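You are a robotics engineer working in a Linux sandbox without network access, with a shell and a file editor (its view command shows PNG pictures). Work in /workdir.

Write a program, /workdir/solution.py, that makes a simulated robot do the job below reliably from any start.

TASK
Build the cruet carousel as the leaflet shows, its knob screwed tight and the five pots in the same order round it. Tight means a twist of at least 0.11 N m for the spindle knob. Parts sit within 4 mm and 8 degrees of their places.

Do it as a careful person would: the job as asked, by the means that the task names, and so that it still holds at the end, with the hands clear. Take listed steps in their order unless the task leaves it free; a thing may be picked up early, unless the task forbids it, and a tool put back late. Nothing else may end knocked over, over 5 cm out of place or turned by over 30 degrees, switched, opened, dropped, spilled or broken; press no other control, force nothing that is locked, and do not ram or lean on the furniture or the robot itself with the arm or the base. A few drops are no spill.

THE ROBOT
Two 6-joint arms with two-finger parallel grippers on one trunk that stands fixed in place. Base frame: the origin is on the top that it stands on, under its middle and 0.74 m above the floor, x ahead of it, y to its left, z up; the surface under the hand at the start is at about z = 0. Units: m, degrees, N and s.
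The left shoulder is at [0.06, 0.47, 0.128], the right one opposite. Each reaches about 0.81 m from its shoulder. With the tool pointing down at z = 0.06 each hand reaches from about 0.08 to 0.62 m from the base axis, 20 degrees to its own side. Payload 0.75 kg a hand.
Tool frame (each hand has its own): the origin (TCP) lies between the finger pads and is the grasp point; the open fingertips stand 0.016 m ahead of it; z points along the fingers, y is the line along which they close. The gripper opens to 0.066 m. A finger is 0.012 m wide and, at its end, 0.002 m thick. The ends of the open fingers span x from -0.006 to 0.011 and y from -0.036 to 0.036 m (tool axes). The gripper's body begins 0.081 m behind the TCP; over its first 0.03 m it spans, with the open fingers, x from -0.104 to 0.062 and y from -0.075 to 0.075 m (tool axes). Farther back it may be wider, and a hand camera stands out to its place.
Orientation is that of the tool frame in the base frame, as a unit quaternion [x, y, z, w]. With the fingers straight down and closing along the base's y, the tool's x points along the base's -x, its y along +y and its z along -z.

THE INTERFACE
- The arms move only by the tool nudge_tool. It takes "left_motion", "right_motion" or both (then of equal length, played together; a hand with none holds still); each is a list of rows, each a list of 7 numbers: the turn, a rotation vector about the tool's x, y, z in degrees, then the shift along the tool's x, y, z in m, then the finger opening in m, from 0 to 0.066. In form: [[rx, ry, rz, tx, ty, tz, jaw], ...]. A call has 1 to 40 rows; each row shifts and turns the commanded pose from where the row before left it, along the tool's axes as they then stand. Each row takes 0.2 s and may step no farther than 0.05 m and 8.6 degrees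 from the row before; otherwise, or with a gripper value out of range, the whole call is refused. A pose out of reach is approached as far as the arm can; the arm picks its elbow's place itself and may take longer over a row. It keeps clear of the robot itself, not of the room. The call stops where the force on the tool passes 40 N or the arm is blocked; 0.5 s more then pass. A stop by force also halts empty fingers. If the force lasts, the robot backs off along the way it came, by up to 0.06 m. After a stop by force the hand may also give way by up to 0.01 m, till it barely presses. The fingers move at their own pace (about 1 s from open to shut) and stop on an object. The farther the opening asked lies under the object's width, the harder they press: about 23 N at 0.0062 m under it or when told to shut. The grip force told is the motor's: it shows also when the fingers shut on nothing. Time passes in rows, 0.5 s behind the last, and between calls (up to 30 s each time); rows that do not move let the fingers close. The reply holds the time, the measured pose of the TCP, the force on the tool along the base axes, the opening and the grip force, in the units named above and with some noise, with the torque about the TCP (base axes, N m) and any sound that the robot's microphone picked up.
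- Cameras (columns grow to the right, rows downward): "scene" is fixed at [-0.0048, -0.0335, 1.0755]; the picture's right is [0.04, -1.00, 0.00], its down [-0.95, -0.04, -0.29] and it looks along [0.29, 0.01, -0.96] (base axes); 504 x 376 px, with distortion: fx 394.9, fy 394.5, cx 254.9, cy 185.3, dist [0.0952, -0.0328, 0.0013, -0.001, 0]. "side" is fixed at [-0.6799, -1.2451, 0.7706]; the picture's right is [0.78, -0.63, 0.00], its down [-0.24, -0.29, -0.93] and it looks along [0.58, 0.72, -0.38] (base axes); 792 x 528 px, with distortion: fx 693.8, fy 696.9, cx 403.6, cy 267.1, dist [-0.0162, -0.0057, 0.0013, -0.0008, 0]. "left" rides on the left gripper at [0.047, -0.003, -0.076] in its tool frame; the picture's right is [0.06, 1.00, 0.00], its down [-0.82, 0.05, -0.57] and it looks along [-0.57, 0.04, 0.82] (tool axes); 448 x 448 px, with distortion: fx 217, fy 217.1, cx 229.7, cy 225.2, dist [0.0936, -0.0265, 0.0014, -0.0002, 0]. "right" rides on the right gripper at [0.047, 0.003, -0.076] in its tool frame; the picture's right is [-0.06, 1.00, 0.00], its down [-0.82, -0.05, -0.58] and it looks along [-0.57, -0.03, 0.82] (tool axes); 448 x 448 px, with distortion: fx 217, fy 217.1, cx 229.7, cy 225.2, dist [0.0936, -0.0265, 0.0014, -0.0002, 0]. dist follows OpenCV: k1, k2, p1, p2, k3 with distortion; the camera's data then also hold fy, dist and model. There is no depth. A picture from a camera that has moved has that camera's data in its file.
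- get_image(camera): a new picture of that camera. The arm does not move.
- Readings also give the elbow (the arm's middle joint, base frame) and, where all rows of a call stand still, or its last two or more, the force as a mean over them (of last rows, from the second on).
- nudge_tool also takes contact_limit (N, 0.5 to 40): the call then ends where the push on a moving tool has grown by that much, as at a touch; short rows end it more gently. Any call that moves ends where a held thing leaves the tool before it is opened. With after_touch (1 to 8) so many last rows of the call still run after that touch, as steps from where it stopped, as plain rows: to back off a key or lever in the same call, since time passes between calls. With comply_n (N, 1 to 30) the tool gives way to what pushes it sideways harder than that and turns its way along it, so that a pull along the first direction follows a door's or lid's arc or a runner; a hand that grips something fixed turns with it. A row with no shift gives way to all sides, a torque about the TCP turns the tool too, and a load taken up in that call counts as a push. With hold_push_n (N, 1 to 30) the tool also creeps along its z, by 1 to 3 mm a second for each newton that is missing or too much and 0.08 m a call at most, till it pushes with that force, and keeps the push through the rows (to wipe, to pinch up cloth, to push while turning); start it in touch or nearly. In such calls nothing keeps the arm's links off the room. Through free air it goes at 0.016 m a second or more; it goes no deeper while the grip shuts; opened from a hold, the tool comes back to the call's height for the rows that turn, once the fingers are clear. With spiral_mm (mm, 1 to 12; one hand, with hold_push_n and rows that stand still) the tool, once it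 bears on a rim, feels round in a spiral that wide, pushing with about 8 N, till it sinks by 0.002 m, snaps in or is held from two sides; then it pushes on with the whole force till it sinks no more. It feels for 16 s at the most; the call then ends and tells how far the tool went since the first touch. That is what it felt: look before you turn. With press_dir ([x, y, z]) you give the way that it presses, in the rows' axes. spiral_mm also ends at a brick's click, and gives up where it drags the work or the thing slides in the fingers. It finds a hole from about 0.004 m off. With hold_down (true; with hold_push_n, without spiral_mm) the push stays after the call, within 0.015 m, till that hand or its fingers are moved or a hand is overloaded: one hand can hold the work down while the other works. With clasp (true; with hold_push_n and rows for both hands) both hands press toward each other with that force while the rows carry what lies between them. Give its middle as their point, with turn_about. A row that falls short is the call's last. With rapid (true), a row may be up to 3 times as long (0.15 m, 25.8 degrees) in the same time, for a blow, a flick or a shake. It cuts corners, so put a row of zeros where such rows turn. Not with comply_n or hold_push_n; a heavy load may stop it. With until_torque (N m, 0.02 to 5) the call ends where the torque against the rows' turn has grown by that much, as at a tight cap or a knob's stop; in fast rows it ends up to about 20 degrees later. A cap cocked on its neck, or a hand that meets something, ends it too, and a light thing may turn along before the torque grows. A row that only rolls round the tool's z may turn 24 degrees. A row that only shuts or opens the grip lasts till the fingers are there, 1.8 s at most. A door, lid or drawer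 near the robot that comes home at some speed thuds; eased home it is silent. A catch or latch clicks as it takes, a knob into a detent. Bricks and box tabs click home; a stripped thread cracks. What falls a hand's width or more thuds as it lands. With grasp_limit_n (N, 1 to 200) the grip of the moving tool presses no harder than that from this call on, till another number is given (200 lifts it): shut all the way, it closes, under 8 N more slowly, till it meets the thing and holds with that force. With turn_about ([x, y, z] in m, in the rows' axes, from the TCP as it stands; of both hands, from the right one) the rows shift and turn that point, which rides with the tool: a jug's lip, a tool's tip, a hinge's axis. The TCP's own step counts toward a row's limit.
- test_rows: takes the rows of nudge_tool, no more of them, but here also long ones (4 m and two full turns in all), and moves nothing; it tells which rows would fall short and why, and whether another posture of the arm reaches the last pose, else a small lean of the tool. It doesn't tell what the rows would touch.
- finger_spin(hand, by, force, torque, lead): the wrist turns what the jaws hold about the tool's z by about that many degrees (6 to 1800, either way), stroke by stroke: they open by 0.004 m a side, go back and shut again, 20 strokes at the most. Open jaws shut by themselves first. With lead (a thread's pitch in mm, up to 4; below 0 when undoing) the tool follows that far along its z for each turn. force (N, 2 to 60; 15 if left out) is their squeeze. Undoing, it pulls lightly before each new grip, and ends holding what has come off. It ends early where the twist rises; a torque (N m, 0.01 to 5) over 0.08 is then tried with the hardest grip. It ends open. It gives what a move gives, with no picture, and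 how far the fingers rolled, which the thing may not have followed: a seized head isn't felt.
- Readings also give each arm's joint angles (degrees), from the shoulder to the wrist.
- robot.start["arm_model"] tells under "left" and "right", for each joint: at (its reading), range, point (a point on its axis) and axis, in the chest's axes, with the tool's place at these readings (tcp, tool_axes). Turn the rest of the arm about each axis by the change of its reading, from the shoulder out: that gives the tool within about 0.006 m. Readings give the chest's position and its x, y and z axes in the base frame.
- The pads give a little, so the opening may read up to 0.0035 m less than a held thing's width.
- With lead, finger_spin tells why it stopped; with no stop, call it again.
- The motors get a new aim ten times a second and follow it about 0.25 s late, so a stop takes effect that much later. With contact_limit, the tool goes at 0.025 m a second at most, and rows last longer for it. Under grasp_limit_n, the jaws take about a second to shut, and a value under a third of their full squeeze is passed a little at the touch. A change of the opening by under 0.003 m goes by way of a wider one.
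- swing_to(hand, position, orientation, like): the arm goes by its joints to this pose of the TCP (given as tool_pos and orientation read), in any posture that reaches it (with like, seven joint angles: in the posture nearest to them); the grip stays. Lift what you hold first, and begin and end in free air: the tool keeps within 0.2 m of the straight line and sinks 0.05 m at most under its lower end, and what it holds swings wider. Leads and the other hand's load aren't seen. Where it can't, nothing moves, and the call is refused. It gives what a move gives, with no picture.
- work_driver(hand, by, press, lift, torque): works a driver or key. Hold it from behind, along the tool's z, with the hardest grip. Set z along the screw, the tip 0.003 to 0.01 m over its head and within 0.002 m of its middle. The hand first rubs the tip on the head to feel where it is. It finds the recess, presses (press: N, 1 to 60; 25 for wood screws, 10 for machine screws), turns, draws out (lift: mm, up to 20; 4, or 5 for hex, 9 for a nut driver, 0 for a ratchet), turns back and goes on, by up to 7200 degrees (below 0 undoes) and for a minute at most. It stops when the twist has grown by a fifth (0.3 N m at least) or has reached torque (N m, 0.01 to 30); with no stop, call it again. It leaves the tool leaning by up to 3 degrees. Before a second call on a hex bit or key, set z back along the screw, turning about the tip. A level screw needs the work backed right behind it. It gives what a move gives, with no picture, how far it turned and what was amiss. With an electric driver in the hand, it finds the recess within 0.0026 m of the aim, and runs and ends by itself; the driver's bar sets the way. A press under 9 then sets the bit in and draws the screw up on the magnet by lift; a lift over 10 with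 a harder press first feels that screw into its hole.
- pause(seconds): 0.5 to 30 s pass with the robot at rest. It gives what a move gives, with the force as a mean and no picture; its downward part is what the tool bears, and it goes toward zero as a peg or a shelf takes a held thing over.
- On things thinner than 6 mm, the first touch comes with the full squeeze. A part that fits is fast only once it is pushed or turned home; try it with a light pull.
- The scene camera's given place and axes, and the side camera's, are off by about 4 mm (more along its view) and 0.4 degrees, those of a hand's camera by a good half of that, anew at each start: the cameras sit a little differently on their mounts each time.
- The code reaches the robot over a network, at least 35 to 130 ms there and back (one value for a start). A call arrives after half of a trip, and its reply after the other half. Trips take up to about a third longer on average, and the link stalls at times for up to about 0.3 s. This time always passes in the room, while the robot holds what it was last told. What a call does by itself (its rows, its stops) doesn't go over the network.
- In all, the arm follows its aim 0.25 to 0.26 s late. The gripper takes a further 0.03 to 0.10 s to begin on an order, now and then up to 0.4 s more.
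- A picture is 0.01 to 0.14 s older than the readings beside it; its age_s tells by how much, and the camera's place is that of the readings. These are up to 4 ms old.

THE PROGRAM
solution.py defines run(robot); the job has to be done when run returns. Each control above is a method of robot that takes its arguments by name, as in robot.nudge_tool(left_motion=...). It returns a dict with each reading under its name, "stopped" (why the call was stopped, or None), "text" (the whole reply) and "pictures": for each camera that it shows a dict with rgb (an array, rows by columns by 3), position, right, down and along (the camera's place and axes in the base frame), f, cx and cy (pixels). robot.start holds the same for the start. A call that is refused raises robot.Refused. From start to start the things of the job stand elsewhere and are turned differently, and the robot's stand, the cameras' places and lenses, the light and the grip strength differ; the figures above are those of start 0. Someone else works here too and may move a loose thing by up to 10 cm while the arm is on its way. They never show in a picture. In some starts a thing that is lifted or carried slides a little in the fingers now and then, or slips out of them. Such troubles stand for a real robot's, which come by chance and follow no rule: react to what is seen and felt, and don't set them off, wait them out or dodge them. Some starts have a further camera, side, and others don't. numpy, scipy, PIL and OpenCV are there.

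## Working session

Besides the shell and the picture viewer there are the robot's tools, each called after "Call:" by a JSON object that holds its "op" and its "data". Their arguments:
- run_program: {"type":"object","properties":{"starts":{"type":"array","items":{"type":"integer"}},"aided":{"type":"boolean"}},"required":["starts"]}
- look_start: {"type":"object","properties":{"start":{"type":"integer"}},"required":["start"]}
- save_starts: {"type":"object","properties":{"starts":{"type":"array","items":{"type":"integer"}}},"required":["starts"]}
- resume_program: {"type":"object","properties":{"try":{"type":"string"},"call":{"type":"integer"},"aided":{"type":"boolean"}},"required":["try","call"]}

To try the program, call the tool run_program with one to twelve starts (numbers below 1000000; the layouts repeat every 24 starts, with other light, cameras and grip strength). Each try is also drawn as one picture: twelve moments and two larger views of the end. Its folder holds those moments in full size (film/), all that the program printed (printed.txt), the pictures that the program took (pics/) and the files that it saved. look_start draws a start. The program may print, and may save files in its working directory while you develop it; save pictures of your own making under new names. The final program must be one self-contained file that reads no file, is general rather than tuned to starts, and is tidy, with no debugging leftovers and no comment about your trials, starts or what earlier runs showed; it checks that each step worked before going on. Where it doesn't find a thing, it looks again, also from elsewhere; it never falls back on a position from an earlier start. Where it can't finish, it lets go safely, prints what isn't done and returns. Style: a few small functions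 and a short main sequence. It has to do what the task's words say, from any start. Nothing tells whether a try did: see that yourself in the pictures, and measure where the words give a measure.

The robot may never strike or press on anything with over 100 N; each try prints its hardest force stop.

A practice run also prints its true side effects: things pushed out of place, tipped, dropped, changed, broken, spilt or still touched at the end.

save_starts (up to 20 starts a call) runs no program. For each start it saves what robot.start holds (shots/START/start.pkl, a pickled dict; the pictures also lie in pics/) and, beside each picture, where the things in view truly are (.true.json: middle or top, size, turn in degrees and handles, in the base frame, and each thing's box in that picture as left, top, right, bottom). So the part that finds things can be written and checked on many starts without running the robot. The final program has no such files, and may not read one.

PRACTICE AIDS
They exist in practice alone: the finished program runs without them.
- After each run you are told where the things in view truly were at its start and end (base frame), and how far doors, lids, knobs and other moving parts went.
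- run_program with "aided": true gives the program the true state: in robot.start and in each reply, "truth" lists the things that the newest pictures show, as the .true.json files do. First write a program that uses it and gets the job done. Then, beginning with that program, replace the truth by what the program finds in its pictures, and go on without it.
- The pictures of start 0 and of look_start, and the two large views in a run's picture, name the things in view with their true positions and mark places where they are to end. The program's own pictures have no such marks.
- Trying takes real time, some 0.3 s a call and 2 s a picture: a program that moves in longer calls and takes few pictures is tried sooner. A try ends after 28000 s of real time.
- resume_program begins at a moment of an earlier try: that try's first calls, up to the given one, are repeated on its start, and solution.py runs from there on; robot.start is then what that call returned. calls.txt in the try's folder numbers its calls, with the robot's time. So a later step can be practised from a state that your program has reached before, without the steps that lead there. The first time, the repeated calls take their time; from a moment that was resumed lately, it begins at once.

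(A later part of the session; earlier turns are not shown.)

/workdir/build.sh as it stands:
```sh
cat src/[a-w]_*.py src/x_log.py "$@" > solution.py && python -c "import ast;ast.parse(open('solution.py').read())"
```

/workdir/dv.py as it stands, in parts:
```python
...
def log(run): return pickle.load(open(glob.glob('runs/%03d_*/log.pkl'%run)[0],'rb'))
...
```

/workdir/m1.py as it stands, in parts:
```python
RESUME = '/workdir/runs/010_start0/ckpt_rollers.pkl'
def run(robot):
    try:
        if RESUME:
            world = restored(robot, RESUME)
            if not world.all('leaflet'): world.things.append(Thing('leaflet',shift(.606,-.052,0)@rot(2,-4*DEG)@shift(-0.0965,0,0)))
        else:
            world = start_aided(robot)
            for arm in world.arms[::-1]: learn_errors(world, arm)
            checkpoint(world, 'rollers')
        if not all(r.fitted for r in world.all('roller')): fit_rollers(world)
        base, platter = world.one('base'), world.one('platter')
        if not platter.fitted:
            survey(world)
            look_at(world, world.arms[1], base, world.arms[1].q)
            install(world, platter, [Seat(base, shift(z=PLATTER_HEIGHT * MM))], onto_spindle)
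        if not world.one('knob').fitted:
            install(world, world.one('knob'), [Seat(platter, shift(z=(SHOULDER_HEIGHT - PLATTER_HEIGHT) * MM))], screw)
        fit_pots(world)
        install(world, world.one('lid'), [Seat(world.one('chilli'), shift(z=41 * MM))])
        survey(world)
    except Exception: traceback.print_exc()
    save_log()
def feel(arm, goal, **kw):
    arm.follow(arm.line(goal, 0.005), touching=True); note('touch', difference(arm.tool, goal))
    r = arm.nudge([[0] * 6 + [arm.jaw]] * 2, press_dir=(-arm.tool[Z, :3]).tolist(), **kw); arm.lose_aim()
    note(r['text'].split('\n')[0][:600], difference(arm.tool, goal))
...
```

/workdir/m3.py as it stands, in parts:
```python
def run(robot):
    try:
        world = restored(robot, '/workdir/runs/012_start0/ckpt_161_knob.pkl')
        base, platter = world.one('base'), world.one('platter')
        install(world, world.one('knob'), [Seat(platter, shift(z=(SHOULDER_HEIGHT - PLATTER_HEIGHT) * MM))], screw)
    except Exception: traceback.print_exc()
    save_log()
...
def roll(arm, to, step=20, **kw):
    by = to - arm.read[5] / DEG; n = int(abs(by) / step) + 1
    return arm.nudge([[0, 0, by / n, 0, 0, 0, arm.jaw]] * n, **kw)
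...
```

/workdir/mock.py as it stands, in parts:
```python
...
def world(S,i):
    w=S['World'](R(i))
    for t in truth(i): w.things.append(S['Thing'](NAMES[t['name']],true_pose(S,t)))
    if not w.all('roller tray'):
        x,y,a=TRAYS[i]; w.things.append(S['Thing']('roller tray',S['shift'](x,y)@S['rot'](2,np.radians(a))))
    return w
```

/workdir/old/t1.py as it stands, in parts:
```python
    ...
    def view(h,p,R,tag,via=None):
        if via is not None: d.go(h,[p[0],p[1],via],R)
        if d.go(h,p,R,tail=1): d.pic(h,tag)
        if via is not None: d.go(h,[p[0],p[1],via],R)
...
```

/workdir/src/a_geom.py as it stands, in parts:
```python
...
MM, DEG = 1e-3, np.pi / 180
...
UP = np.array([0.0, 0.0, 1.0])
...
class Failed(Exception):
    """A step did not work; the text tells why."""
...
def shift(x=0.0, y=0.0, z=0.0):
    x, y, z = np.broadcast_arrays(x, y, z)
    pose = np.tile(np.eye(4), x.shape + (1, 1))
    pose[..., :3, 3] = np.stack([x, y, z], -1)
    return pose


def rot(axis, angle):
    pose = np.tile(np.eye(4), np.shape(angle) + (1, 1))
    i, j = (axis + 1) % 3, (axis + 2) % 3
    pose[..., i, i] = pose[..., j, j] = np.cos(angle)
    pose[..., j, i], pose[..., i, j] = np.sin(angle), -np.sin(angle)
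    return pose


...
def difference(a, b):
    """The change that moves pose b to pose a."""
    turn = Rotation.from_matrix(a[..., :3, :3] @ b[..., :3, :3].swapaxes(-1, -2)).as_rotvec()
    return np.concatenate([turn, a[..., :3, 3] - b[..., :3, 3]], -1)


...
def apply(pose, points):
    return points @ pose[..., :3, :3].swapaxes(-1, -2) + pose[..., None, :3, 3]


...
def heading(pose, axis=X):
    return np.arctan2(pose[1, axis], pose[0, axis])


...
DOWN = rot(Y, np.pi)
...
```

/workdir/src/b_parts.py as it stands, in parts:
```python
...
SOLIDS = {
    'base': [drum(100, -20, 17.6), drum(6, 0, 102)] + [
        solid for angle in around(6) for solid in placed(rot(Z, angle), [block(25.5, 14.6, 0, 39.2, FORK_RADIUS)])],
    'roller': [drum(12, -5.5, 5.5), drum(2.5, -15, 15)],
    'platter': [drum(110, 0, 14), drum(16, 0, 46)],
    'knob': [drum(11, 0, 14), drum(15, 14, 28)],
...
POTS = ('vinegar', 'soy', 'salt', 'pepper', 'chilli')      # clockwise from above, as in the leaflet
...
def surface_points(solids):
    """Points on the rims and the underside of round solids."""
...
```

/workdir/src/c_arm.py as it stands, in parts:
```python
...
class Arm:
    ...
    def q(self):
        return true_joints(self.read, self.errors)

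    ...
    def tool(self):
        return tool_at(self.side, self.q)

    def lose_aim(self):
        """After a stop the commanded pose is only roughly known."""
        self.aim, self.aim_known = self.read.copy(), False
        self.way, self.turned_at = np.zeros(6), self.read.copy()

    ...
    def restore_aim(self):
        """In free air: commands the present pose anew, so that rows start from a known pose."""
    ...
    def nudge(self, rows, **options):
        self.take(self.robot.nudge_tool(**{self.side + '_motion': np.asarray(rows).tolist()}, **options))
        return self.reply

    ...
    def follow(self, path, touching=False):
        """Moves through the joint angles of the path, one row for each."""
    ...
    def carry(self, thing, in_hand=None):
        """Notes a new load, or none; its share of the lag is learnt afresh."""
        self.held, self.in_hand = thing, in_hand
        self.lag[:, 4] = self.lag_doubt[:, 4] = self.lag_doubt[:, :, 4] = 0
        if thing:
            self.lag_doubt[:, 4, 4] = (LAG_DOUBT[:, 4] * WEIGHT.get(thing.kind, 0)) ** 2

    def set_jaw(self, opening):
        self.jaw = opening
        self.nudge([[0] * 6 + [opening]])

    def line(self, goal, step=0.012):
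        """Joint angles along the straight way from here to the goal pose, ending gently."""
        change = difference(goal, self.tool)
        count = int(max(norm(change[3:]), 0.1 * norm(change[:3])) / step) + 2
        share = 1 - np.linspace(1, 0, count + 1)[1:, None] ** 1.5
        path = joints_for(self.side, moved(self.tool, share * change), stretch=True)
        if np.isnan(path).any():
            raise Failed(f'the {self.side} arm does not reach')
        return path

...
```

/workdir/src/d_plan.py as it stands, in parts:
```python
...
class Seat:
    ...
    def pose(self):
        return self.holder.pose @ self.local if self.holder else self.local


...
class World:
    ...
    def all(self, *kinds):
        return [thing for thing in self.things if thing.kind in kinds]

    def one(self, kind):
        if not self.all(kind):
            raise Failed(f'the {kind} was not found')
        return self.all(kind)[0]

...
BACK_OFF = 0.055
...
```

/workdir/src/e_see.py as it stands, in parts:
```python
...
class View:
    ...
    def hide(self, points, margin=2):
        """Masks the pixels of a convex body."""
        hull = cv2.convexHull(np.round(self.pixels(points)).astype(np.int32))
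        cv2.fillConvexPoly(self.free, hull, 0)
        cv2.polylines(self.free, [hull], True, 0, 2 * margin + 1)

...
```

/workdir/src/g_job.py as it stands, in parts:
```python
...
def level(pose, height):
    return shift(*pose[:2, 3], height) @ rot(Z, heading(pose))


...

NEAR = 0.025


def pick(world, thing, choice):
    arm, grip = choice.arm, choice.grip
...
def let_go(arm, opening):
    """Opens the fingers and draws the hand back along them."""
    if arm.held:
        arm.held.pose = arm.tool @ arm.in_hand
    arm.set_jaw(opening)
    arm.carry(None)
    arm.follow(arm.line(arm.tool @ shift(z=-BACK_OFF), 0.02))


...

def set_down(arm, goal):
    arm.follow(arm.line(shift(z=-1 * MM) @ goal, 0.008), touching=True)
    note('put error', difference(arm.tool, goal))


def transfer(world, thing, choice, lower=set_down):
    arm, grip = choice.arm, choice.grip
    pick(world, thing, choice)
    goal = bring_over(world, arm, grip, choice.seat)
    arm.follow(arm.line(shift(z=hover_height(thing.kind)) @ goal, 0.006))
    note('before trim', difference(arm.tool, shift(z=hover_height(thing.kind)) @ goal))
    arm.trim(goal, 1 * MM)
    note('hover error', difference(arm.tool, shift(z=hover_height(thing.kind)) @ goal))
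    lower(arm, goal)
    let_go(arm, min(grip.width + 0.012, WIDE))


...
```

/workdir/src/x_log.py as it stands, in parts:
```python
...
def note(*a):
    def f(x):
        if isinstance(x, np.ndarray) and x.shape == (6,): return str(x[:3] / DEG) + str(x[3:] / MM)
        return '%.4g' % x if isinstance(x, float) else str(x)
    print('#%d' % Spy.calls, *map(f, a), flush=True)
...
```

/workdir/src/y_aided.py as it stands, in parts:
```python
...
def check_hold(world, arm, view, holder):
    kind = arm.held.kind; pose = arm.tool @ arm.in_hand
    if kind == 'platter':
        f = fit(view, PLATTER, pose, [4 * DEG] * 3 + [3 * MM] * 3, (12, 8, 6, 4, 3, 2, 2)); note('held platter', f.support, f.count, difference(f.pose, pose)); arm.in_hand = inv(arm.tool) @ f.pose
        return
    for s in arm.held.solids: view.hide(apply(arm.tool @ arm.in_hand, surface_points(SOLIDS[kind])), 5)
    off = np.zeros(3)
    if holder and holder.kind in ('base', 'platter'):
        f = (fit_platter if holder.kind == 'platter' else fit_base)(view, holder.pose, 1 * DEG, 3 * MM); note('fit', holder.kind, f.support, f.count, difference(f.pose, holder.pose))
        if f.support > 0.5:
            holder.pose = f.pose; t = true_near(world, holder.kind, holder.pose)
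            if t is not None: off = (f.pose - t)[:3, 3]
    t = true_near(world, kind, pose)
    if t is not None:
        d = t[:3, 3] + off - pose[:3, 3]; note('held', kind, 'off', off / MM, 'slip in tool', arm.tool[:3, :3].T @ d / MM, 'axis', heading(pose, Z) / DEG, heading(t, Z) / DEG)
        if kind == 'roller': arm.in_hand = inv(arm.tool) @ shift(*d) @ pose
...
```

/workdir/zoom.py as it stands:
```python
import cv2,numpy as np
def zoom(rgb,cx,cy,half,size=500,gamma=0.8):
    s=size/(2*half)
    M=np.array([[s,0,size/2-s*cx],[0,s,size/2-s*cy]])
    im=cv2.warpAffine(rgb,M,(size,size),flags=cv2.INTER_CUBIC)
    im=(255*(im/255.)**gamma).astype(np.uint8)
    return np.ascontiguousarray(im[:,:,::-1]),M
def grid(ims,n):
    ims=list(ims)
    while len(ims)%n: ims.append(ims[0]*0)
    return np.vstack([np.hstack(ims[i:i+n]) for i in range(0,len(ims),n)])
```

Call:
{"op": "resume_program", "data": {"try": "012_start0", "call": 161, "aided": true}}

```text
start 0: the program ran to its end; ended at 537 s after 137 calls; force stops 0; side effects: none; picture: runs/014_start0/film.png
truly, at the start (base frame, m): cruet stand base middle [0.29, -0.037, 0.051], turned -93.0 degrees; roller middle [0.093, 0.25, 0.012], turned -102.0 degrees; roller middle [0.448, 0.191, 0.017], turned 45.0 degrees; roller middle [0.44, 0.326, 0.017], turned -90.0 degrees; roller middle [0.391, 0.155, 0.017], turned -55.0 degrees; roller middle [0.544, 0.195, 0.012], turned 6.0 degrees; roller middle [0.45, 0.011, 0.012], turned 167.0 degrees; cruet platter middle [0.361, -0.325, 0.028], turned -90.0 degrees; soy cruet middle [0.556, 0.274, 0.043], turned 97.0 degrees; vinegar cruet middle [0.36, 0.269, 0.048], turned 161.0 degrees; salt shaker middle [0.06, 0.155, 0.032],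 turned -53.0 degrees; pepper shaker middle [0.386, 0.448, 0.032], turned -172.0 degrees; chilli pot middle [0.062, 0.33, 0.023], turned -141.0 degrees; chilli pot lid middle [0.086, -0.194, 0.014], turned 171.0 degrees; spindle knob middle [0.084, -0.061, 0.014], turned -60.0 degrees; platter tray middle [0.321, -0.325, 0.006], turned -90.0 degrees
truly, at the end (base frame, m): cruet stand base middle [0.289, -0.038, 0.051], turned -94.0 degrees; cruet platter middle [0.289, -0.038, 0.067], turned -54.0 degrees; soy cruet middle [0.623, 0.208, 0.043], turned 95.0 degrees; vinegar cruet middle [0.36, 0.269, 0.048], turned 160.0 degrees; salt shaker middle [0.06, 0.155, 0.032], turned -53.0 degrees; pepper shaker middle [0.386, 0.448, 0.032], turned -172.0 degrees; chilli pot middle [0.062, 0.33, 0.023], turned -141.0 degrees; chilli pot lid middle [0.086, -0.194, 0.014], turned 171.0 degrees; spindle knob middle [0.289, -0.038, 0.105], turned -164.0 degrees; roller tray middle [0.321, 0.245, 0.013], turned -90.0 degrees; cruet carousel leaflet middle [0.606, -0.052, 0.133], turned -94.0 degrees; platter tray middle [0.321, -0.325, 0.006], turned -90.0 degrees
2 tq [0.16, -0.17, 0.29] F [1.3, 2.3, 3.3] w 0.0283 23.6 [-1.26 -0.66 13.26] [0.091, 0.119] -164 [0.289, -0.038, 0.105] plat -54 base -94 []
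#272 creep 0.340 None q5 -63.6 tq [0.08, -0.09, 0.32] F [0.3, -0.7, 1.5] w 0.0283 23.5 [-1.16 -0.66 13.45] [0.091, 0.119] -164 [0.289, -0.038, 0.105] plat -54 base -94 []
#275 creep 0.340 None q5 -51.8 tq [0.01, -0.06, 0.37] F [0.6, 0.4, 1.7] w 0.0283 23.4 [-1.16 -0.66 13.65] [0.091, 0.119] -164 [0.289, -0.038, 0.105] plat -54 base -94 []
#278 creep 0.320 None q5 -39.1 tq [-0.02, -0.03, 0.29] F [-0.1, 1.5, 1.5] w 0.0282 22.4 [-1.06 -0.85 13.97] [0.091, 0.119] -164 [0.289, -0.038, 0.105] plat -54 base -94 []
#281 creep 0.385 None q5 -27.5 tq [-0.09, -0.01, 0.36] F [1.2, 2.4, 2.5] w 0.0282 23 [-1.06 -0.85 14.16] [0.091, 0.119] -164 [0.289, -0.038, 0.105] plat -54 base -94 []
#284 creep 0.315 None q5 -15.4 tq [-0.19, 0.09, 0.38] F [1.0, 3.4, 3.7] w 0.0282 23.5 [-0.94 -0.77 14.26] [0.091, 0.119] -164 [0.289, -0.038, 0.105] plat -54 base -94 []
#287 creep 0.315 None q5 -3.2 tq [-0.18, 0.14, 0.29] F [4.4, 6.5, 6.1] w 0.0281 23.2 [-0.64 -0.43 14.36] [0.091, 0.119] -164 [0.289, -0.038, 0.105] plat -54 base -94 []
#290 creep 0.375 None q5 8.3 tq [-0.2, -0.07, 0.36] F [4.6, 6.6, 5.4] w 0.0281 22.5 [-0.57 -0.47 14.25] [0.091, 0.119] -164 [0.289, -0.038, 0.105] plat -54 base -94 []
#293 creep 0.315 None q5 20.5 tq [-0.13, 0.16, 0.38] F [4.3, 5.3, 6.0] w 0.0281 23 [-0.48 -0.58 14.28] [0.091, 0.119] -164 [0.289, -0.038, 0.105] plat -54 base -94 []
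#296 creep 0.310 None q5 32.8 tq [-0.12, 0.02, 0.27] F [1.5, 2.3, 2.9] w 0.0281 23.1 [-0.66 -0.88 14.38] [0.091, 0.119] -164 [0.289, -0.038, 0.105] plat -54 base -94 []
#298 open None q5 33.9 tq [-0.02, -0.06, 0.03] F [1.4, 2.2, 1.1] w 0.0419 0 [-0.73 -0.94 14.27] [0.091, 0.119] -164 [0.289, -0.038, 0.105] plat -54 base -94 []
Traceback (most recent call last):
  File "solution.py", line 1224, in run
    install(world, world.one('knob'), [Seat(platter, shift(z=(SHOULDER_HEIGHT - PLATTER_HEIGHT) * MM))], screw)
    ~~~~~~~^^^^^^^^^^^^^^^^^^^^^^^^^^^^^^^^^^^^^^^^^^^^^^^^^^^^^^^^^^^^^^^^^^^^^^^^^^^^^^^^^^^^^^^^^^^^^^^^^^^^
  File "solution.py", line 1089, in install
    transfer(world, choice.thing, choice, lower if choice.seat in seats else set_down)
    ~~~~~~~~^^^^^^^^^^^^^^^^^^^^^^^^^^^^^^^^^^^^^^^^^^^^^^^^^^^^^^^^^^^^^^^^^^^^^^^^^^
  File "solution.py", line 1074, in transfer
    lower(arm, goal)
    ~~~~~^^^^^^^^^^^
  File "solution.py", line 1247, in screw
    raise KeyError
KeyError
```

```bash
cd /workdir; cut -c1-230 runs/014*/printed.txt | sed -n '8,36p'
```

```text
#171 hover error [-0.24  0.23  0.04][-0.35  0.27 -1.67]
#205 STOPPED nudge_tool stopped in row 9 (right hand): the torque grew by the amount asked; the commanded pose is now the measured one
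#206 stopped stopped in row 9 (right hand): the torque grew by the amount asked; the commanded pose is now the measured one q5 -67.2 tq [0.23, -0.19, -0.21] F [-3.8, -5.8, -0.4] w 0.0288 22.9 [-0.85 -1.27 12.92] [0.091, 0.119] -15
#210 back None q5 -149.7 tq [-0.46, -0.12, -0.1] F [3.8, 8.5, 5.1] w 0.0285 23 [-0.84 -1.15 12.82] [0.091, 0.119] -156 [0.289, -0.038, 0.105] plat -54 base -94 []
#215 creep 0.180 None q5 -147.1 tq [0.14, -0.18, 0.25] F [-2.9, -3.4, -0.1] w 0.0285 23.3 [-0.84 -1.15 12.82] [0.091, 0.119] -159 [0.289, -0.038, 0.105] plat -54 base -94 []
#220 creep 0.230 None q5 -143.4 tq [0.2, -0.17, 0.22] F [-2.2, -4.2, -0.5] w 0.0285 22.7 [-0.83 -1.12 12.83] [0.091, 0.119] -163 [0.289, -0.038, 0.105] plat -54 base -94 []
#225 creep 0.345 None q5 -139.6 tq [-0.01, 0.11, 0.38] F [1.6, 2.3, 1.4] w 0.0285 22.9 [-1.13 -1.22 12.85] [0.091, 0.119] -164 [0.289, -0.038, 0.105] plat -54 base -94 []
#230 creep 0.425 None q5 -135.5 tq [0.19, -0.18, 0.38] F [-3.0, -3.2, 0.5] w 0.0284 23 [-1.33 -1.27 12.82] [0.091, 0.119] -164 [0.289, -0.038, 0.105] plat -54 base -94 []
#235 creep 0.325 None q5 -131.5 tq [-0.31, 0.04, 0.31] F [3.9, 6.7, 4.4] w 0.0286 22.7 [-1.14 -1.22 12.84] [0.091, 0.119] -164 [0.289, -0.038, 0.105] plat -54 base -94 []
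#240 creep 0.315 None q5 -127.4 tq [-0.33, 0.0, 0.36] F [4.0, 7.7, 5.3] w 0.0286 23 [-1.15 -1.25 12.73] [0.091, 0.119] -164 [0.289, -0.038, 0.105] plat -54 base -94 []
#245 creep 0.357 None q5 -123.3 tq [-0.22, 0.02, 0.38] F [1.6, 3.1, 2.9] w 0.0285 23.1 [-1.45 -1.23 12.75] [0.091, 0.119] -164 [0.289, -0.038, 0.105] plat -54 base -94 []
#250 creep 0.378 None q5 -120.0 tq [-0.32, 0.0, 0.4] F [1.9, 3.6, 2.9] w 0.0282 23 [-1.44 -1.17 12.8 ] [0.091, 0.119] -164 [0.289, -0.038, 0.105] plat -54 base -94 []
#255 creep 0.345 None q5 -115.4 tq [0.17, -0.19, 0.32] F [-3.2, -3.0, 0.4] w 0.0287 23 [-1.64 -1.15 12.82] [0.091, 0.119] -164 [0.289, -0.038, 0.105] plat -54 base -94 []
#260 creep 0.300 None q5 -111.4 tq [-0.25, 0.1, 0.3] F [0.0, 1.2, 2.1] w 0.0285 22.9 [-1.73 -1.06 12.84] [0.091, 0.119] -164 [0.289, -0.038, 0.105] plat -54 base -94 []
#263 creep 0.370 None q5 -99.5 tq [-0.1, 0.11, 0.35] F [-0.3, -0.1, 0.8] w 0.0287 22.9 [-2.25 -0.69 12.82] [0.091, 0.119] -164 [0.289, -0.038, 0.105] plat -54 base -94 []
#266 creep 0.310 None q5 -87.8 tq [0.01, -0.07, 0.38] F [-0.4, -2.5, -0.1] w 0.0284 22.9 [-2.26 -0.36 13.14] [0.091, 0.119] -164 [0.289, -0.038, 0.105] plat -54 base -94 []
#269 creep 0.340 None q5 -75.2 tq [0.16, -0.17, 0.29] F [1.3, 2.3, 3.3] w 0.0283 23.6 [-1.26 -0.66 13.26] [0.091, 0.119] -164 [0.289, -0.038, 0.105] plat -54 base -94 []
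#272 creep 0.340 None q5 -63.6 tq [0.08, -0.09, 0.32] F [0.3, -0.7, 1.5] w 0.0283 23.5 [-1.16 -0.66 13.45] [0.091, 0.119] -164 [0.289, -0.038, 0.105] plat -54 base -94 []
#275 creep 0.340 None q5 -51.8 tq [0.01, -0.06, 0.37] F [0.6, 0.4, 1.7] w 0.0283 23.4 [-1.16 -0.66 13.65] [0.091, 0.119] -164 [0.289, -0.038, 0.105] plat -54 base -94 []
#278 creep 0.320 None q5 -39.1 tq [-0.02, -0.03, 0.29] F [-0.1, 1.5, 1.5] w 0.0282 22.4 [-1.06 -0.85 13.97] [0.091, 0.119] -164 [0.289, -0.038, 0.105] plat -54 base -94 []
#281 creep 0.385 None q5 -27.5 tq [-0.09, -0.01, 0.36] F [1.2, 2.4, 2.5] w 0.0282 23 [-1.06 -0.85 14.16] [0.091, 0.119] -164 [0.289, -0.038, 0.105] plat -54 base -94 []
#284 creep 0.315 None q5 -15.4 tq [-0.19, 0.09, 0.38] F [1.0, 3.4, 3.7] w 0.0282 23.5 [-0.94 -0.77 14.26] [0.091, 0.119] -164 [0.289, -0.038, 0.105] plat -54 base -94 []
#287 creep 0.315 None q5 -3.2 tq [-0.18, 0.14, 0.29] F [4.4, 6.5, 6.1] w 0.0281 23.2 [-0.64 -0.43 14.36] [0.091, 0.119] -164 [0.289, -0.038, 0.105] plat -54 base -94 []
#290 creep 0.375 None q5 8.3 tq [-0.2, -0.07, 0.36] F [4.6, 6.6, 5.4] w 0.0281 22.5 [-0.57 -0.47 14.25] [0.091, 0.119] -164 [0.289, -0.038, 0.105] plat -54 base -94 []
#293 creep 0.315 None q5 20.5 tq [-0.13, 0.16, 0.38] F [4.3, 5.3, 6.0] w 0.0281 23 [-0.48 -0.58 14.28] [0.091, 0.119] -164 [0.289, -0.038, 0.105] plat -54 base -94 []
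#296 creep 0.310 None q5 32.8 tq [-0.12, 0.02, 0.27] F [1.5, 2.3, 2.9] w 0.0281 23.1 [-0.66 -0.88 14.38] [0.091, 0.119] -164 [0.289, -0.038, 0.105] plat -54 base -94 []
#298 open None q5 33.9 tq [-0.02, -0.06, 0.03] F [1.4, 2.2, 1.1] w 0.0419 0 [-0.73 -0.94 14.27] [0.091, 0.119] -164 [0.289, -0.038, 0.105] plat -54 base -94 []
Traceback (most recent call last):
  File "solution.py", line 1224, in run
```

```bash
cd /workdir && python - <<'E'
s=open('src/c_arm.py').read()
s=s.replace('''    def line(self, goal''','''    def roll(self, angle, step, **options):
        """Turns the wrist alone, in rows of at most the given step."""
        count = int(abs(angle) / step) + 1
        reply = self.nudge([[0, 0, angle / count / DEG, 0, 0, 0, self.jaw]] * count, **options)
        self.aim[5] += angle
        if reply['stopped']:
            self.lose_aim()
        return reply

    def press(self, force, **options):
        """Lets the tool creep straight down till it pushes with the force."""
        self.nudge([[0] * 6 + [self.jaw]] * 2, hold_push_n=force, press_dir=(-self.tool[Z, :3]).tolist(), **options)
        self.lose_aim()

    def line(self, goal''')
open('src/c_arm.py','w').write(s)
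s=open('src/g_job.py').read()
s=s.replace("def set_down(arm, goal):\n","def set_down(world, choice, goal):\n    arm = choice.arm\n").replace("    lower(arm, goal)\n","    lower(world, choice, goal)\n")
s=s.replace('''def transfer(''','''def slide_on(world, choice, goal):
    """Lowers the platter down the spindle; where it hangs, it feels for the bore."""
    arm = choice.arm
    arm.follow(arm.line(shift(z=0.044) @ goal, 0.005), touching=True)
    note('touch', difference(arm.tool, goal))
    arm.press(5, spiral_mm=3)
    note('end', difference(arm.tool, goal))


def twist(arm):
    """The mean torque against a slow turn of the wrist."""
    return np.mean([arm.roll(1.5 * DEG, 2 * DEG)[arm.side + '_torque'][Z] for _ in range(5)])


def screw_on(world, choice, goal):
    """Sets the knob on the stud and turns it, stroke by stroke, till it is tight."""
    arm, centred = choice.arm, choice.seat.pose @ choice.grip.pose
    arm.follow(arm.line(shift(z=THREAD - 3 * MM) @ goal, 0.005), touching=True)
    note('touch', difference(arm.tool, goal))
    if (arm.tool - goal)[Z, 3] > THREAD + 1.5 * MM:
        arm.press(5, spiral_mm=3)
        note('spiral', difference(arm.tool, goal))
    first, last, idle = -150 * DEG, 140 * DEG, None
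    for stroke in range(12):
        if stroke == 0 or arm.q[5] > last - 40 * DEG:
            arm.set_jaw(0.046)
            arm.restore_aim()
            place = shift(*centred[:3, 3] + max(THREAD - stroke * 0.8 * MM, 0) * UP) @ rot(Z, heading(arm.tool) + np.pi) @ DOWN
            arm.follow(arm.line(place), touching=True)
            arm.roll(first - arm.q[5], 23 * DEG)
            arm.set_jaw(0)
        reply = arm.roll(last - arm.q[5], 15 * DEG, until_torque=0.1)
        torque = twist(arm) if stroke == 0 or reply['stopped'] or reply[arm.side + '_torque'][Z] > idle + 0.07 else 0
        note('stroke', arm.q[5] / DEG, reply[arm.side + '_torque'][Z], torque, arm.width, (arm.tool - centred)[:3, 3] / MM)
        if idle is None:
            idle = min(torque, 0.06)
        if torque > idle + TIGHT:
            return
    raise Failed('the knob does not get tight')


def transfer(''')
s=s.replace("NEAR = 0.025\n","NEAR = 0.025\nTHREAD = 5 * MM         # the knob's way down the thread\nTIGHT = 0.17            # N m; well over the 0.11 asked for, since the reading is rough\n")
s=s.replace("    arm.carry(None)\n    arm.follow(arm.line(arm.tool @ shift(z=-BACK_OFF), 0.02))","    arm.carry(None)\n    arm.follow(arm.line(arm.tool @ shift(z=-BACK_OFF), 0.02))")
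open('src/g_job.py','w').write(s)
s=open('m1.py').read()
s=s[:s.index('def feel')].replace('onto_spindle','slide_on').replace(', screw)',', screw_on)').replace('010_start0/ckpt_rollers','012_start0/ckpt_161_knob')
s=s.replace("        if not world.one('knob').fitted:\n","        if not world.one('knob').fitted:\n            platter.pose[2, 3] = 0.0437\n")
open('m1.py','w').write(s)
s=open('src/y_aided.py').read()
s=s.replace("        f = (fit_platter if holder.kind == 'platter' else fit_base)(view, holder.pose, 1 * DEG, 3 * MM)","        for t in world.all(*POTS, 'knob'):\n            if t.fitted: view.hide(apply(t.pose, surface_points(SOLIDS[t.kind])), 3)\n        f = (fit_platter if holder.kind == 'platter' else fit_base)(view, holder.pose, 1 * DEG, 3 * MM)")
s=s.replace("            holder.pose = f.pose; t =","            if holder.kind == 'platter': f.pose = level(f.pose, 0.0437)\n            holder.pose = f.pose; t =")
open('src/y_aided.py','w').write(s)
E
sh build.sh src/y_aided.py m1.py
```

```text
(no output)
```

Call:
{"op": "resume_program", "data": {"try": "012_start0", "call": 161, "aided": true}}

```text
start 0: the program ran to its end; ended at 544 s after 92 calls; force stops 0; side effects: cruets knob is still touched; picture: runs/015_start0/film.png
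truly, at the start (base frame, m): cruet stand base middle [0.29, -0.037, 0.051], turned -93.0 degrees; roller middle [0.093, 0.25, 0.012], turned -102.0 degrees; roller middle [0.448, 0.191, 0.017], turned 45.0 degrees; roller middle [0.44, 0.326, 0.017], turned -90.0 degrees; roller middle [0.391, 0.155, 0.017], turned -55.0 degrees; roller middle [0.544, 0.195, 0.012], turned 6.0 degrees; roller middle [0.45, 0.011, 0.012], turned 167.0 degrees; cruet platter middle [0.361, -0.325, 0.028], turned -90.0 degrees; soy cruet middle [0.556, 0.274, 0.043], turned 97.0 degrees; vinegar cruet middle [0.36, 0.269, 0.048], turned 161.0 degrees; salt shaker middle [0.06, 0.155, 0.032], turned -53.0 degrees; pepper shaker middle [0.386, 0.448, 0.032], turned -172.0 degrees; chilli pot middle [0.062, 0.33, 0.023], turned -141.0 degrees; chilli pot lid middle [0.086, -0.194, 0.014], turned 171.0 degrees; spindle knob middle [0.084, -0.061, 0.014], turned -60.0 degrees; platter tray middle [0.321, -0.325, 0.006], turned -90.0 degrees
truly, at the end (base frame, m): cruet stand base middle [0.282, -0.017, 0.051], turned -108.0 degrees; cruet platter middle [0.282, -0.016, 0.067], turned -67.0 degrees; soy cruet middle [0.623, 0.208, 0.043], turned 95.0 degrees; vinegar cruet middle [0.36, 0.269, 0.048], turned 160.0 degrees; salt shaker middle [0.06, 0.155, 0.032], turned -53.0 degrees; pepper shaker middle [0.386, 0.448, 0.032], turned -172.0 degrees; chilli pot middle [0.062, 0.33, 0.023], turned -141.0 degrees; chilli pot lid middle [0.086, -0.194, 0.014], turned 171.0 degrees; spindle knob middle [0.282, -0.017, 0.105], turned -7.0 degrees; roller tray middle [0.321, 0.245, 0.013], turned -90.0 degrees; cruet carousel leaflet middle [0.606, -0.052, 0.133], turned -94.0 degrees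; platter tray middle [0.321, -0.325, 0.006], turned -90.0 degrees
168 width 0.0268
#170 fit platter 0.9728 552 [ 0.03 -0.03 -0.66][-1.21 -0.4  -2.11]
#170 held knob off [-0.85  0.22 -0.3 ] slip in tool [-1.04 -0.14 -0.45] axis 52.18 0
#171 before trim [-0.34  0.34  0.22][ 0.08  0.25 -1.42]
#171 hover error [-0.34  0.34  0.22][ 0.08  0.25 -1.42]
#172 touch [ 0.37 -0.37 -0.23][-0.58  0.54  8.02]
#173 spiral [ 3.68 -1.7  -0.02][-0.63 -2.04  3.81]
#184 stroke 146.9 0.08 0.05 0.0269 [-0.68  1.4   3.84]
#189 stroke 138.9 0.12 0 0.0269 [-0.44 -0.98  3.03]
#194 stroke 139.3 0.05 0 0.027 [-0.81  1.21  2.66]
#199 stroke 139.2 0.04 0 0.0266 [-0.45 -1.32  0.17]
#204 stroke 139.3 0.06 0 0.0268 [1.8  1.77 0.04]
#209 stroke 139.2 0.02 0 0.0269 [ 1.33 -3.98 -0.8 ]
#214 stroke 139.2 0.06 0 0.0269 [ 1.2   0.89 -1.09]
#219 STOPPED nudge_tool stopped in row 12 (right hand): the torque grew by the amount asked; the commanded pose is now the measured one
#224 stroke 13.11 -0.21 0.198 0.027 [-0.68 -4.05 -1.28]
#225 STOPPED nudge_tool stopped in row 3 (right hand): the torque grew by the amount asked; the commanded pose is now the measured one
#230 stroke 45.71 -0.2 0.218 0.0268 [ 3.86 -5.23 -1.48]
#231 STOPPED nudge_tool stopped in row 7 (right hand): the held thing left the tool; the commanded pose is now the measured one
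#236 stroke 125.9 0.04 0.052 0 [ 14.71 -15.42  -0.21]
#242 STOPPED nudge_tool stopped in row 2 (right hand): the torque grew by the amount asked; the commanded pose is now the measured one
#247 stroke -141.2 -0.14 0.176 0.0271 [-4.38  4.9  -1.04]
#248 STOPPED nudge_tool stopped in row 9 (right hand): the held thing left the tool; the commanded pose is now the measured one
#253 stroke -39.29 -0.03 0.106 0.0002 [ 3.47 -1.53 -0.49]
#253 TROUBLE the knob does not get tight
Traceback (most recent call last):
  File "solution.py", line 1299, in run
    install(world, world.one('knob'), [Seat(platter, shift(z=(SHOULDER_HEIGHT - PLATTER_HEIGHT) * MM))], screw_on)
    ~~~~~~~^^^^^^^^^^^^^^^^^^^^^^^^^^^^^^^^^^^^^^^^^^^^^^^^^^^^^^^^^^^^^^^^^^^^^^^^^^^^^^^^^^^^^^^^^^^^^^^^^^^^^^^
  File "solution.py", line 1147, in install
    transfer(world, choice.thing, choice, lower if choice.seat in seats else set_down)
    ~~~~~~~~^^^^^^^^^^^^^^^^^^^^^^^^^^^^^^^^^^^^^^^^^^^^^^^^^^^^^^^^^^^^^^^^^^^^^^^^^^
  File "solution.py", line 1132, in transfer
    lower(world, choice, goal)
    ~~~~~^^^^^^^^^^^^^^^^^^^^^
  File "solution.py", line 1121, in screw_on
    raise Failed('the knob does not get tight')
<run_path>.Failed: the knob does not get tight
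```

```bash
cd /workdir; cut -c1-200 runs/015*/printed.txt | head -50
```

```text
#161 checkpoint 161_knob
#163 choice knob right 1.191 0 0 True
#167 pick error [ 0.14 -0.    0.28][-0.35  0.28  0.4 ]
#168 width 0.0268
#170 fit platter 0.9728 552 [ 0.03 -0.03 -0.66][-1.21 -0.4  -2.11]
#170 held knob off [-0.85  0.22 -0.3 ] slip in tool [-1.04 -0.14 -0.45] axis 52.18 0
#171 before trim [-0.34  0.34  0.22][ 0.08  0.25 -1.42]
#171 hover error [-0.34  0.34  0.22][ 0.08  0.25 -1.42]
#172 touch [ 0.37 -0.37 -0.23][-0.58  0.54  8.02]
#173 spiral [ 3.68 -1.7  -0.02][-0.63 -2.04  3.81]
#184 stroke 146.9 0.08 0.05 0.0269 [-0.68  1.4   3.84]
#189 stroke 138.9 0.12 0 0.0269 [-0.44 -0.98  3.03]
#194 stroke 139.3 0.05 0 0.027 [-0.81  1.21  2.66]
#199 stroke 139.2 0.04 0 0.0266 [-0.45 -1.32  0.17]
#204 stroke 139.3 0.06 0 0.0268 [1.8  1.77 0.04]
#209 stroke 139.2 0.02 0 0.0269 [ 1.33 -3.98 -0.8 ]
#214 stroke 139.2 0.06 0 0.0269 [ 1.2   0.89 -1.09]
#219 STOPPED nudge_tool stopped in row 12 (right hand): the torque grew by the amount asked; the commanded pose is now the measured one
#224 stroke 13.11 -0.21 0.198 0.027 [-0.68 -4.05 -1.28]
#225 STOPPED nudge_tool stopped in row 3 (right hand): the torque grew by the amount asked; the commanded pose is now the measured one
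#230 stroke 45.71 -0.2 0.218 0.0268 [ 3.86 -5.23 -1.48]
#231 STOPPED nudge_tool stopped in row 7 (right hand): the held thing left the tool; the commanded pose is now the measured one
#236 stroke 125.9 0.04 0.052 0 [ 14.71 -15.42  -0.21]
#242 STOPPED nudge_tool stopped in row 2 (right hand): the torque grew by the amount asked; the commanded pose is now the measured one
#247 stroke -141.2 -0.14 0.176 0.0271 [-4.38  4.9  -1.04]
#248 STOPPED nudge_tool stopped in row 9 (right hand): the held thing left the tool; the commanded pose is now the measured one
#253 stroke -39.29 -0.03 0.106 0.0002 [ 3.47 -1.53 -0.49]
#253 TROUBLE the knob does not get tight
Traceback (most recent call last):
  File "solution.py", line 1299, in run
    install(world, world.one('knob'), [Seat(platter, shift(z=(SHOULDER_HEIGHT - PLATTER_HEIGHT) * MM))], screw_on)
    ~~~~~~~^^^^^^^^^^^^^^^^^^^^^^^^^^^^^^^^^^^^^^^^^^^^^^^^^^^^^^^^^^^^^^^^^^^^^^^^^^^^^^^^^^^^^^^^^^^^^^^^^^^^^^^
  File "solution.py", line 1147, in install
    transfer(world, choice.thing, choice, lower if choice.seat in seats else set_down)
    ~~~~~~~~^^^^^^^^^^^^^^^^^^^^^^^^^^^^^^^^^^^^^^^^^^^^^^^^^^^^^^^^^^^^^^^^^^^^^^^^^^
  File "solution.py", line 1132, in transfer
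    lower(world, choice, goal)
    ~~~~~^^^^^^^^^^^^^^^^^^^^^
  File "solution.py", line 1121, in screw_on
    raise Failed('the knob does not get tight')
<run_path>.Failed: the knob does not get tight
```

```bash
cd /workdir && cat > t5.py <<'E'
from dv import *
for run in map(int,sys.argv[1:]):
    L=log(run); out=[]; print('RUN',run)
    for e in L:
        r=e['r']
        if e['name']=='nudge_tool' and e['n']>172:
            for side in ('left','right'):
              if side+'_motion' in e['kw']:
                R=Rotation.from_quat(r[side+'_orientation']).as_matrix(); rows=np.array(e['kw'][side+'_motion'])
                if abs(rows[:,2].sum())>0.5 and rows[0,6]==0: out.append('%d %+.0f>%.0f:%.2f%s'%(e['n'],rows[:,2].sum(),r[side+'_joint angles'][6],-R[:,2]@r[side+'_torque'],'S' if r['stopped'] else ''))
    print(' | '.join(out))
E
python t5.py 13 14 15; grep -il "crack\|sound\|heard" runs/01[2-5]*/printed.txt; python - <<'E'
from dv import *
for run in (12,13,14,15):
    ks=set()
    for e in log(run): ks|=set(e['r'])
    print([k for k in ks if not k.startswith(('left_','right_'))])
E
```

```text
RUN 13
176 +155>150:0.04 | 182 +299>149:0.03 | 188 +300>149:0.04 | 194 +300>150:0.06 | 200 +300>149:0.00 | 206 +300>149:0.05 | 212 +300>55:-0.09S | 214 +2>56:0.10 | 216 +2>58:0.13 | 218 +2>60:0.15 | 220 +2>62:0.18 | 222 +2>64:0.13 | 224 +2>65:0.25 | 226 +2>68:0.21 | 228 +2>70:0.17 | 230 +2>72:0.17 | 232 +2>73:0.15 | 234 +2>75:0.18 | 236 +2>78:0.16 | 238 +2>79:0.17 | 240 +2>81:0.15
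RUN 14
173 +155>150:-0.01 | 177 +300>149:0.07 | 181 +300>149:0.04 | 185 +300>149:0.00 | 189 +300>149:0.02 | 193 +300>149:0.05 | 197 +300>150:0.02 | 201 +300>149:0.05 | 205 +300>-67:-0.20S | 211 +1>-150:0.05 | 212 +1>-149:0.18 | 213 +1>-148:0.24 | 214 +1>-147:0.26 | 216 +1>-146:0.25 | 217 +1>-145:0.21 | 218 +1>-144:0.25 | 219 +1>-143:0.23 | 221 +1>-142:0.26 | 222 +1>-142:0.38 | 223 +1>-141:0.39 | 224 +1>-140:0.38 | 226 +1>-139:0.45 | 227 +1>-137:0.44 | 228 +1>-137:0.42 | 229 +1>-136:0.39 | 231 +1>-134:0.33 | 232 +1>-134:0.36 | 233 +1>-132:0.29 | 234 +1>-132:0.30 | 236 +1>-130:0.32 | 237 +1>-129:0.31 | 238 +1>-128:0.29 | 239 +1>-127:0.35 | 241 +1>-126:0.37 | 242 +1>-125:0.33 | 243 +1>-124:0.36 | 244 +1>-123:0.37 | 246 +1>-123:0.38 | 247 +1>-122:0.38 | 248 +1>-121:0.34 | 249 +1>-120:0.38 | 251 +1>-118:0.34 | 252 +1>-118:0.38 | 253 +1>-116:0.35 | 254 +1>-115:0.33 | 256 +1>-114:0.29 | 257 +1>-114:0.33 | 258 +1>-112:0.27 | 259 +1>-111:0.29 | 261 +6>-106:0.39 | 262 +6>-100:0.35 | 264 +6>-93:0.24 | 265 +6>-88:0.38 | 267 +6>-82:0.38 | 268 +6>-75:0.30 | 270 +6>-70:0.36 | 271 +6>-64:0.32 | 273 +6>-57:0.30 | 274 +6>-52:0.37 | 276 +6>-46:0.35 | 277 +6>-39:0.29 | 279 +6>-34:0.41 | 280 +6>-28:0.36 | 282 +6>-21:0.25 | 283 +6>-15:0.37 | 285 +6>-10:0.33 | 286 +6>-3:0.28 | 288 +6>2:0.38 | 289 +6>8:0.35 | 291 +6>15:0.24 | 292 +6>20:0.37 | 294 +6>26:0.34 | 295 +6>33:0.27
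RUN 15
179 +290>141:0.07 | 180 +2>142:0.07 | 181 +2>144:0.08 | 182 +2>146:0.06 | 183 +2>147:0.04 | 184 +2>148:0.03 | 189 +290>140:0.11 | 194 +289>141:0.04 | 199 +290>141:0.04 | 204 +290>141:0.05 | 209 +290>141:0.02 | 214 +289>141:0.05 | 219 +289>9:-0.20S | 220 +2>9:0.09 | 221 +2>10:0.24 | 222 +2>12:0.23 | 223 +2>13:0.25 | 224 +2>15:0.27 | 225 +127>42:-0.23S | 226 +2>42:0.09 | 227 +2>43:0.21 | 228 +2>45:0.28 | 229 +2>46:0.28 | 230 +2>47:0.28 | 231 +94>121:0.03S | 232 +2>122:0.05 | 233 +2>123:0.07 | 234 +2>125:0.06 | 235 +2>126:0.02 | 236 +2>128:0.06 | 242 +289>-144:-0.16S | 243 +2>-145:0.07 | 244 +2>-144:0.19 | 245 +2>-142:0.19 | 246 +2>-141:0.21 | 247 +2>-140:0.22 | 248 +281>-44:-0.04S | 249 +2>-44:0.08 | 250 +2>-42:0.04 | 251 +2>-40:0.15 | 252 +2>-39:0.12 | 253 +2>-38:0.18
['text', 'fingers rolled', 't', 'chest position', 'stopped', 'the right tool went since the first touch', 'pictures', "left joints allow a turn about the tool's z of", 'truth', "right joints allow a turn about the tool's z of", 'strokes', 'chest axes', 'taken']
['text', 't', 'chest position', 'stopped', 'pictures', 'truth', "right joints allow a turn about the tool's z of", 'chest axes', 'taken', 'stopped in row 15 (right hand)']
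['text', 't', 'chest position', 'stopped', 'pictures', 'truth', "right joints allow a turn about the tool's z of", 'chest axes', 'stopped in row 9 (right hand)', 'taken']
['stopped in row 12 (right hand)', 'stopped in row 3 (right hand)', 'text', 't', 'chest position', 'stopped', 'the right tool went since the first touch', 'pictures', 'truth', "right joints allow a turn about the tool's z of", 'stopped in row 2 (right hand)', 'stopped in row 7 (right hand)', 'chest axes', 'stopped in row 9 (right hand)', 'taken']
```

```bash
cd /workdir && python - <<'E'
s=open('src/g_job.py').read()
a=s.index('def twist('); b=s.index('def transfer(')
s=s[:a]+'''def twist_tight(arm, idle):
    """Turns on slowly while the knob resists; True once the twist is high enough."""
    torques = []
    while arm.q[5] < STROKE + 15 * DEG:
        torques.append(arm.roll(2.5 * DEG, 3 * DEG)[arm.side + '_torque'][Z] - idle)
        if len(torques) > 4 and not 0.03 < np.mean(torques[-4:]) < TIGHT:
            break
    note('twist', idle, np.array(torques))
    return len(torques) > 4 and np.mean(torques[-4:]) >= TIGHT


def screw_on(world, choice, goal):
    """Sets the knob on the stud and turns it, stroke by stroke, till it is tight."""
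    arm, axis, idle = choice.arm, (choice.seat.pose @ choice.grip.pose)[:3, 3], [0.04]
    arm.follow(arm.line(shift(z=THREAD - 3 * MM) @ goal, 0.005), touching=True)
    note('touch', difference(arm.tool, goal))
    if (arm.tool - goal)[Z, 3] > THREAD + 1.5 * MM:
        arm.press(5, spiral_mm=3)
        note('spiral', difference(arm.tool, goal))
    for stroke in range(12):
        arm.set_jaw(0.046)
        arm.restore_aim()
        height = max(THREAD - stroke * 0.8 * MM, 0) - 1 * MM
        arm.follow(arm.line(shift(*axis + height * UP) @ rot(Z, heading(arm.tool) + np.pi) @ DOWN), touching=True)
        arm.roll(-STROKE - arm.q[5], 23 * DEG)
        arm.set_jaw(0)
        if arm.width < choice.grip.width - 7 * MM:
            raise Failed('the knob is not on its stud')
        reply = arm.roll(STROKE - arm.q[5], 13 * DEG, until_torque=0.08)
        note('stroke', arm.q[5] / DEG, reply[arm.side + '_torque'][Z], arm.width, (arm.tool[:3, 3] - axis) / MM)
        if not reply['stopped']:
            idle.append(reply[arm.side + '_torque'][Z])
        elif twist_tight(arm, np.median(idle)):
            return
    raise Failed('the knob does not get tight')


'''+s[b:]
s=s.replace("TIGHT = 0.17 ","STROKE = 145 * DEG      # the wrist turns so far to either side\nTIGHT = 0.16 ")
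open('src/g_job.py','w').write(s)
E
sh build.sh src/y_aided.py m1.py
```

```text
(no output)
```

Call:
{"op": "resume_program", "data": {"try": "012_start0", "call": 161, "aided": true}}

```text
start 0: the program ran to its end; ended at 698 s after 173 calls; force stops 0; side effects: none; picture: runs/016_start0/film.png
truly, at the start (base frame, m): cruet stand base middle [0.29, -0.037, 0.051], turned -93.0 degrees; roller middle [0.093, 0.25, 0.012], turned -102.0 degrees; roller middle [0.448, 0.191, 0.017], turned 45.0 degrees; roller middle [0.44, 0.326, 0.017], turned -90.0 degrees; roller middle [0.391, 0.155, 0.017], turned -55.0 degrees; roller middle [0.544, 0.195, 0.012], turned 6.0 degrees; roller middle [0.45, 0.011, 0.012], turned 167.0 degrees; cruet platter middle [0.361, -0.325, 0.028], turned -90.0 degrees; soy cruet middle [0.556, 0.274, 0.043], turned 97.0 degrees; vinegar cruet middle [0.36, 0.269, 0.048], turned 161.0 degrees; salt shaker middle [0.06, 0.155, 0.032], turned -53.0 degrees; pepper shaker middle [0.386, 0.448, 0.032], turned -172.0 degrees; chilli pot middle [0.062, 0.33, 0.023], turned -141.0 degrees; chilli pot lid middle [0.086, -0.194, 0.014], turned 171.0 degrees; spindle knob middle [0.084, -0.061, 0.014], turned -60.0 degrees; platter tray middle [0.321, -0.325, 0.006], turned -90.0 degrees
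truly, at the end (base frame, m): cruet stand base middle [0.292, -0.039, 0.051], turned -116.0 degrees; cruet platter middle [0.293, -0.038, 0.067], turned -75.0 degrees; soy cruet middle [0.247, -0.095, 0.093], turned 126.0 degrees; vinegar cruet middle [0.333, -0.099, 0.093], turned 137.0 degrees; salt shaker middle [0.223, -0.011, 0.082], turned -173.0 degrees; pepper shaker middle [0.297, 0.036, 0.082], turned -94.0 degrees; chilli pot middle [0.364, -0.019, 0.073], turned 11.0 degrees; chilli pot lid middle [0.364, -0.019, 0.103], turned 88.0 degrees; spindle knob middle [0.292, -0.039, 0.105], turned -26.0 degrees; platter tray middle [0.321, -0.325, 0.006], turned -90.0 degrees
 0.12 -0.08  0.2 ][-0.83  1.26  4.1 ]
#240 put error [ 0.22 -0.07  0.04][-0.49  1.63 -1.41]
#244 seated vinegar [ 1.71  1.18 -1.7 ] 1
#244 checkpoint 244_soy
#246 choice soy left 3.358 0 20 True
#250 pick error [-0.01 -0.03  0.01][-0.37 -0.33  2.1 ]
#251 width 0.0444
#254 fit platter 0.9345 168 [-0.34  0.59  0.33][ 0.55 -0.72 -0.56]
#254 held soy off [ 0.38  0.36 -0.3 ] slip in tool [ 2.3  -1.2   7.09] axis -74.32 0
#255 before trim [ 0.2  -0.01  0.08][1.54 1.09 0.59]
#257 hover error [-0.12 -0.12  0.17][0.9  0.09 0.92]
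#258 put error [ 0.02  0.11 -0.2 ][-0.6  -0.73  3.55]
#262 seated soy [ 3.6  -1.85 -1.7 ] 1
#262 checkpoint 262_pepper
#264 choice pepper left -0.4025 0 0 True
#268 pick error [ 0.15  0.03 -0.29][-0.19 -0.59  0.44]
#269 width 0.0443
#271 fit platter 0.9428 507 [-0.    0.06  0.89][-0.98 -1.3  -2.31]
#271 held pepper off [-1.6   0.06 -0.3 ] slip in tool [-0.62  1.01  1.83] axis -87.29 0
#272 before trim [ 0.14  0.09 -0.23][0.7  0.99 0.4 ]
#275 hover error [0.07 0.08 0.1 ][ 0.42  0.14 -1.49]
#276 put error [-0.31 -0.03 -0.02][-0.77 -0.74  0.18]
#280 seated pepper [ 0.31  0.06 -1.7 ] 1
#280 checkpoint 280_salt
#282 choice salt left -0.3682 0 0 True
#286 pick error [ 0.   -0.2  -0.39][ 0.07  0.55 -0.7 ]
#287 width 0.0441
#289 fit platter 1 173 [ 0.09 -0.25 -0.07][ 0.72 -0.1  -2.18]
#289 held salt off [-0.88 -1.04 -0.3 ] slip in tool [0.39 0.83 0.55] axis -100.5 0
#290 before trim [ 0.3  -0.04 -0.25][-0.68  1.01  0.21]
#293 hover error [0.21 0.02 0.2 ][ 0.37  0.95 -2.2 ]
#294 put error [ 0.   -0.03 -0.27][-0.13 -0.14 -0.3 ]
#298 seated salt [ 0.73  0.73 -1.7 ] 1
#298 checkpoint 298_chilli
#300 choice chilli left 2.178 0 20 True
#304 pick error [-0.27 -0.21  0.58][ 1.41 -1.34 -1.22]
#305 width 0.044
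#307 fit platter 1 73 [ 0.41 -0.65  0.18][-0.81  2.32 -1.55]
#307 held chilli off [-1.69  1.28 -0.3 ] slip in tool [-1.33  0.77 -1.73] axis -164.9 0
#308 before trim [ 0.3  -0.13 -0.15][-0.54 -0.13  0.38]
#308 hover error [ 0.3  -0.13 -0.15][-0.54 -0.13  0.38]
#309 put error [-0.56  0.13 -0.21][ 2.34 -1.21  3.61]
#313 seated chilli [ 0.19 -1.47  2.3 ] 1
#313 checkpoint 313_lid
#316 choice lid right 0.2505 0 0 True
#320 pick error [-0.05  0.08 -0.08][ 0.15  0.13 -0.42]
#321 width 0.0145
#323 held lid off [0. 0. 0.] slip in tool [ 1.48 -1.49  1.04] axis -173.2 0
#324 before trim [ 0.02  0.01 -0.24][ 0.66  0.76 -0.39]
#327 hover error [-0.14  0.05 -0.34][-0.18 -0.79  1.92]
#328 put error [ 0.11 -0.16 -0.23][0.84 0.72 0.12]
#332 seated lid [ 0.  0. -6.] 1
```

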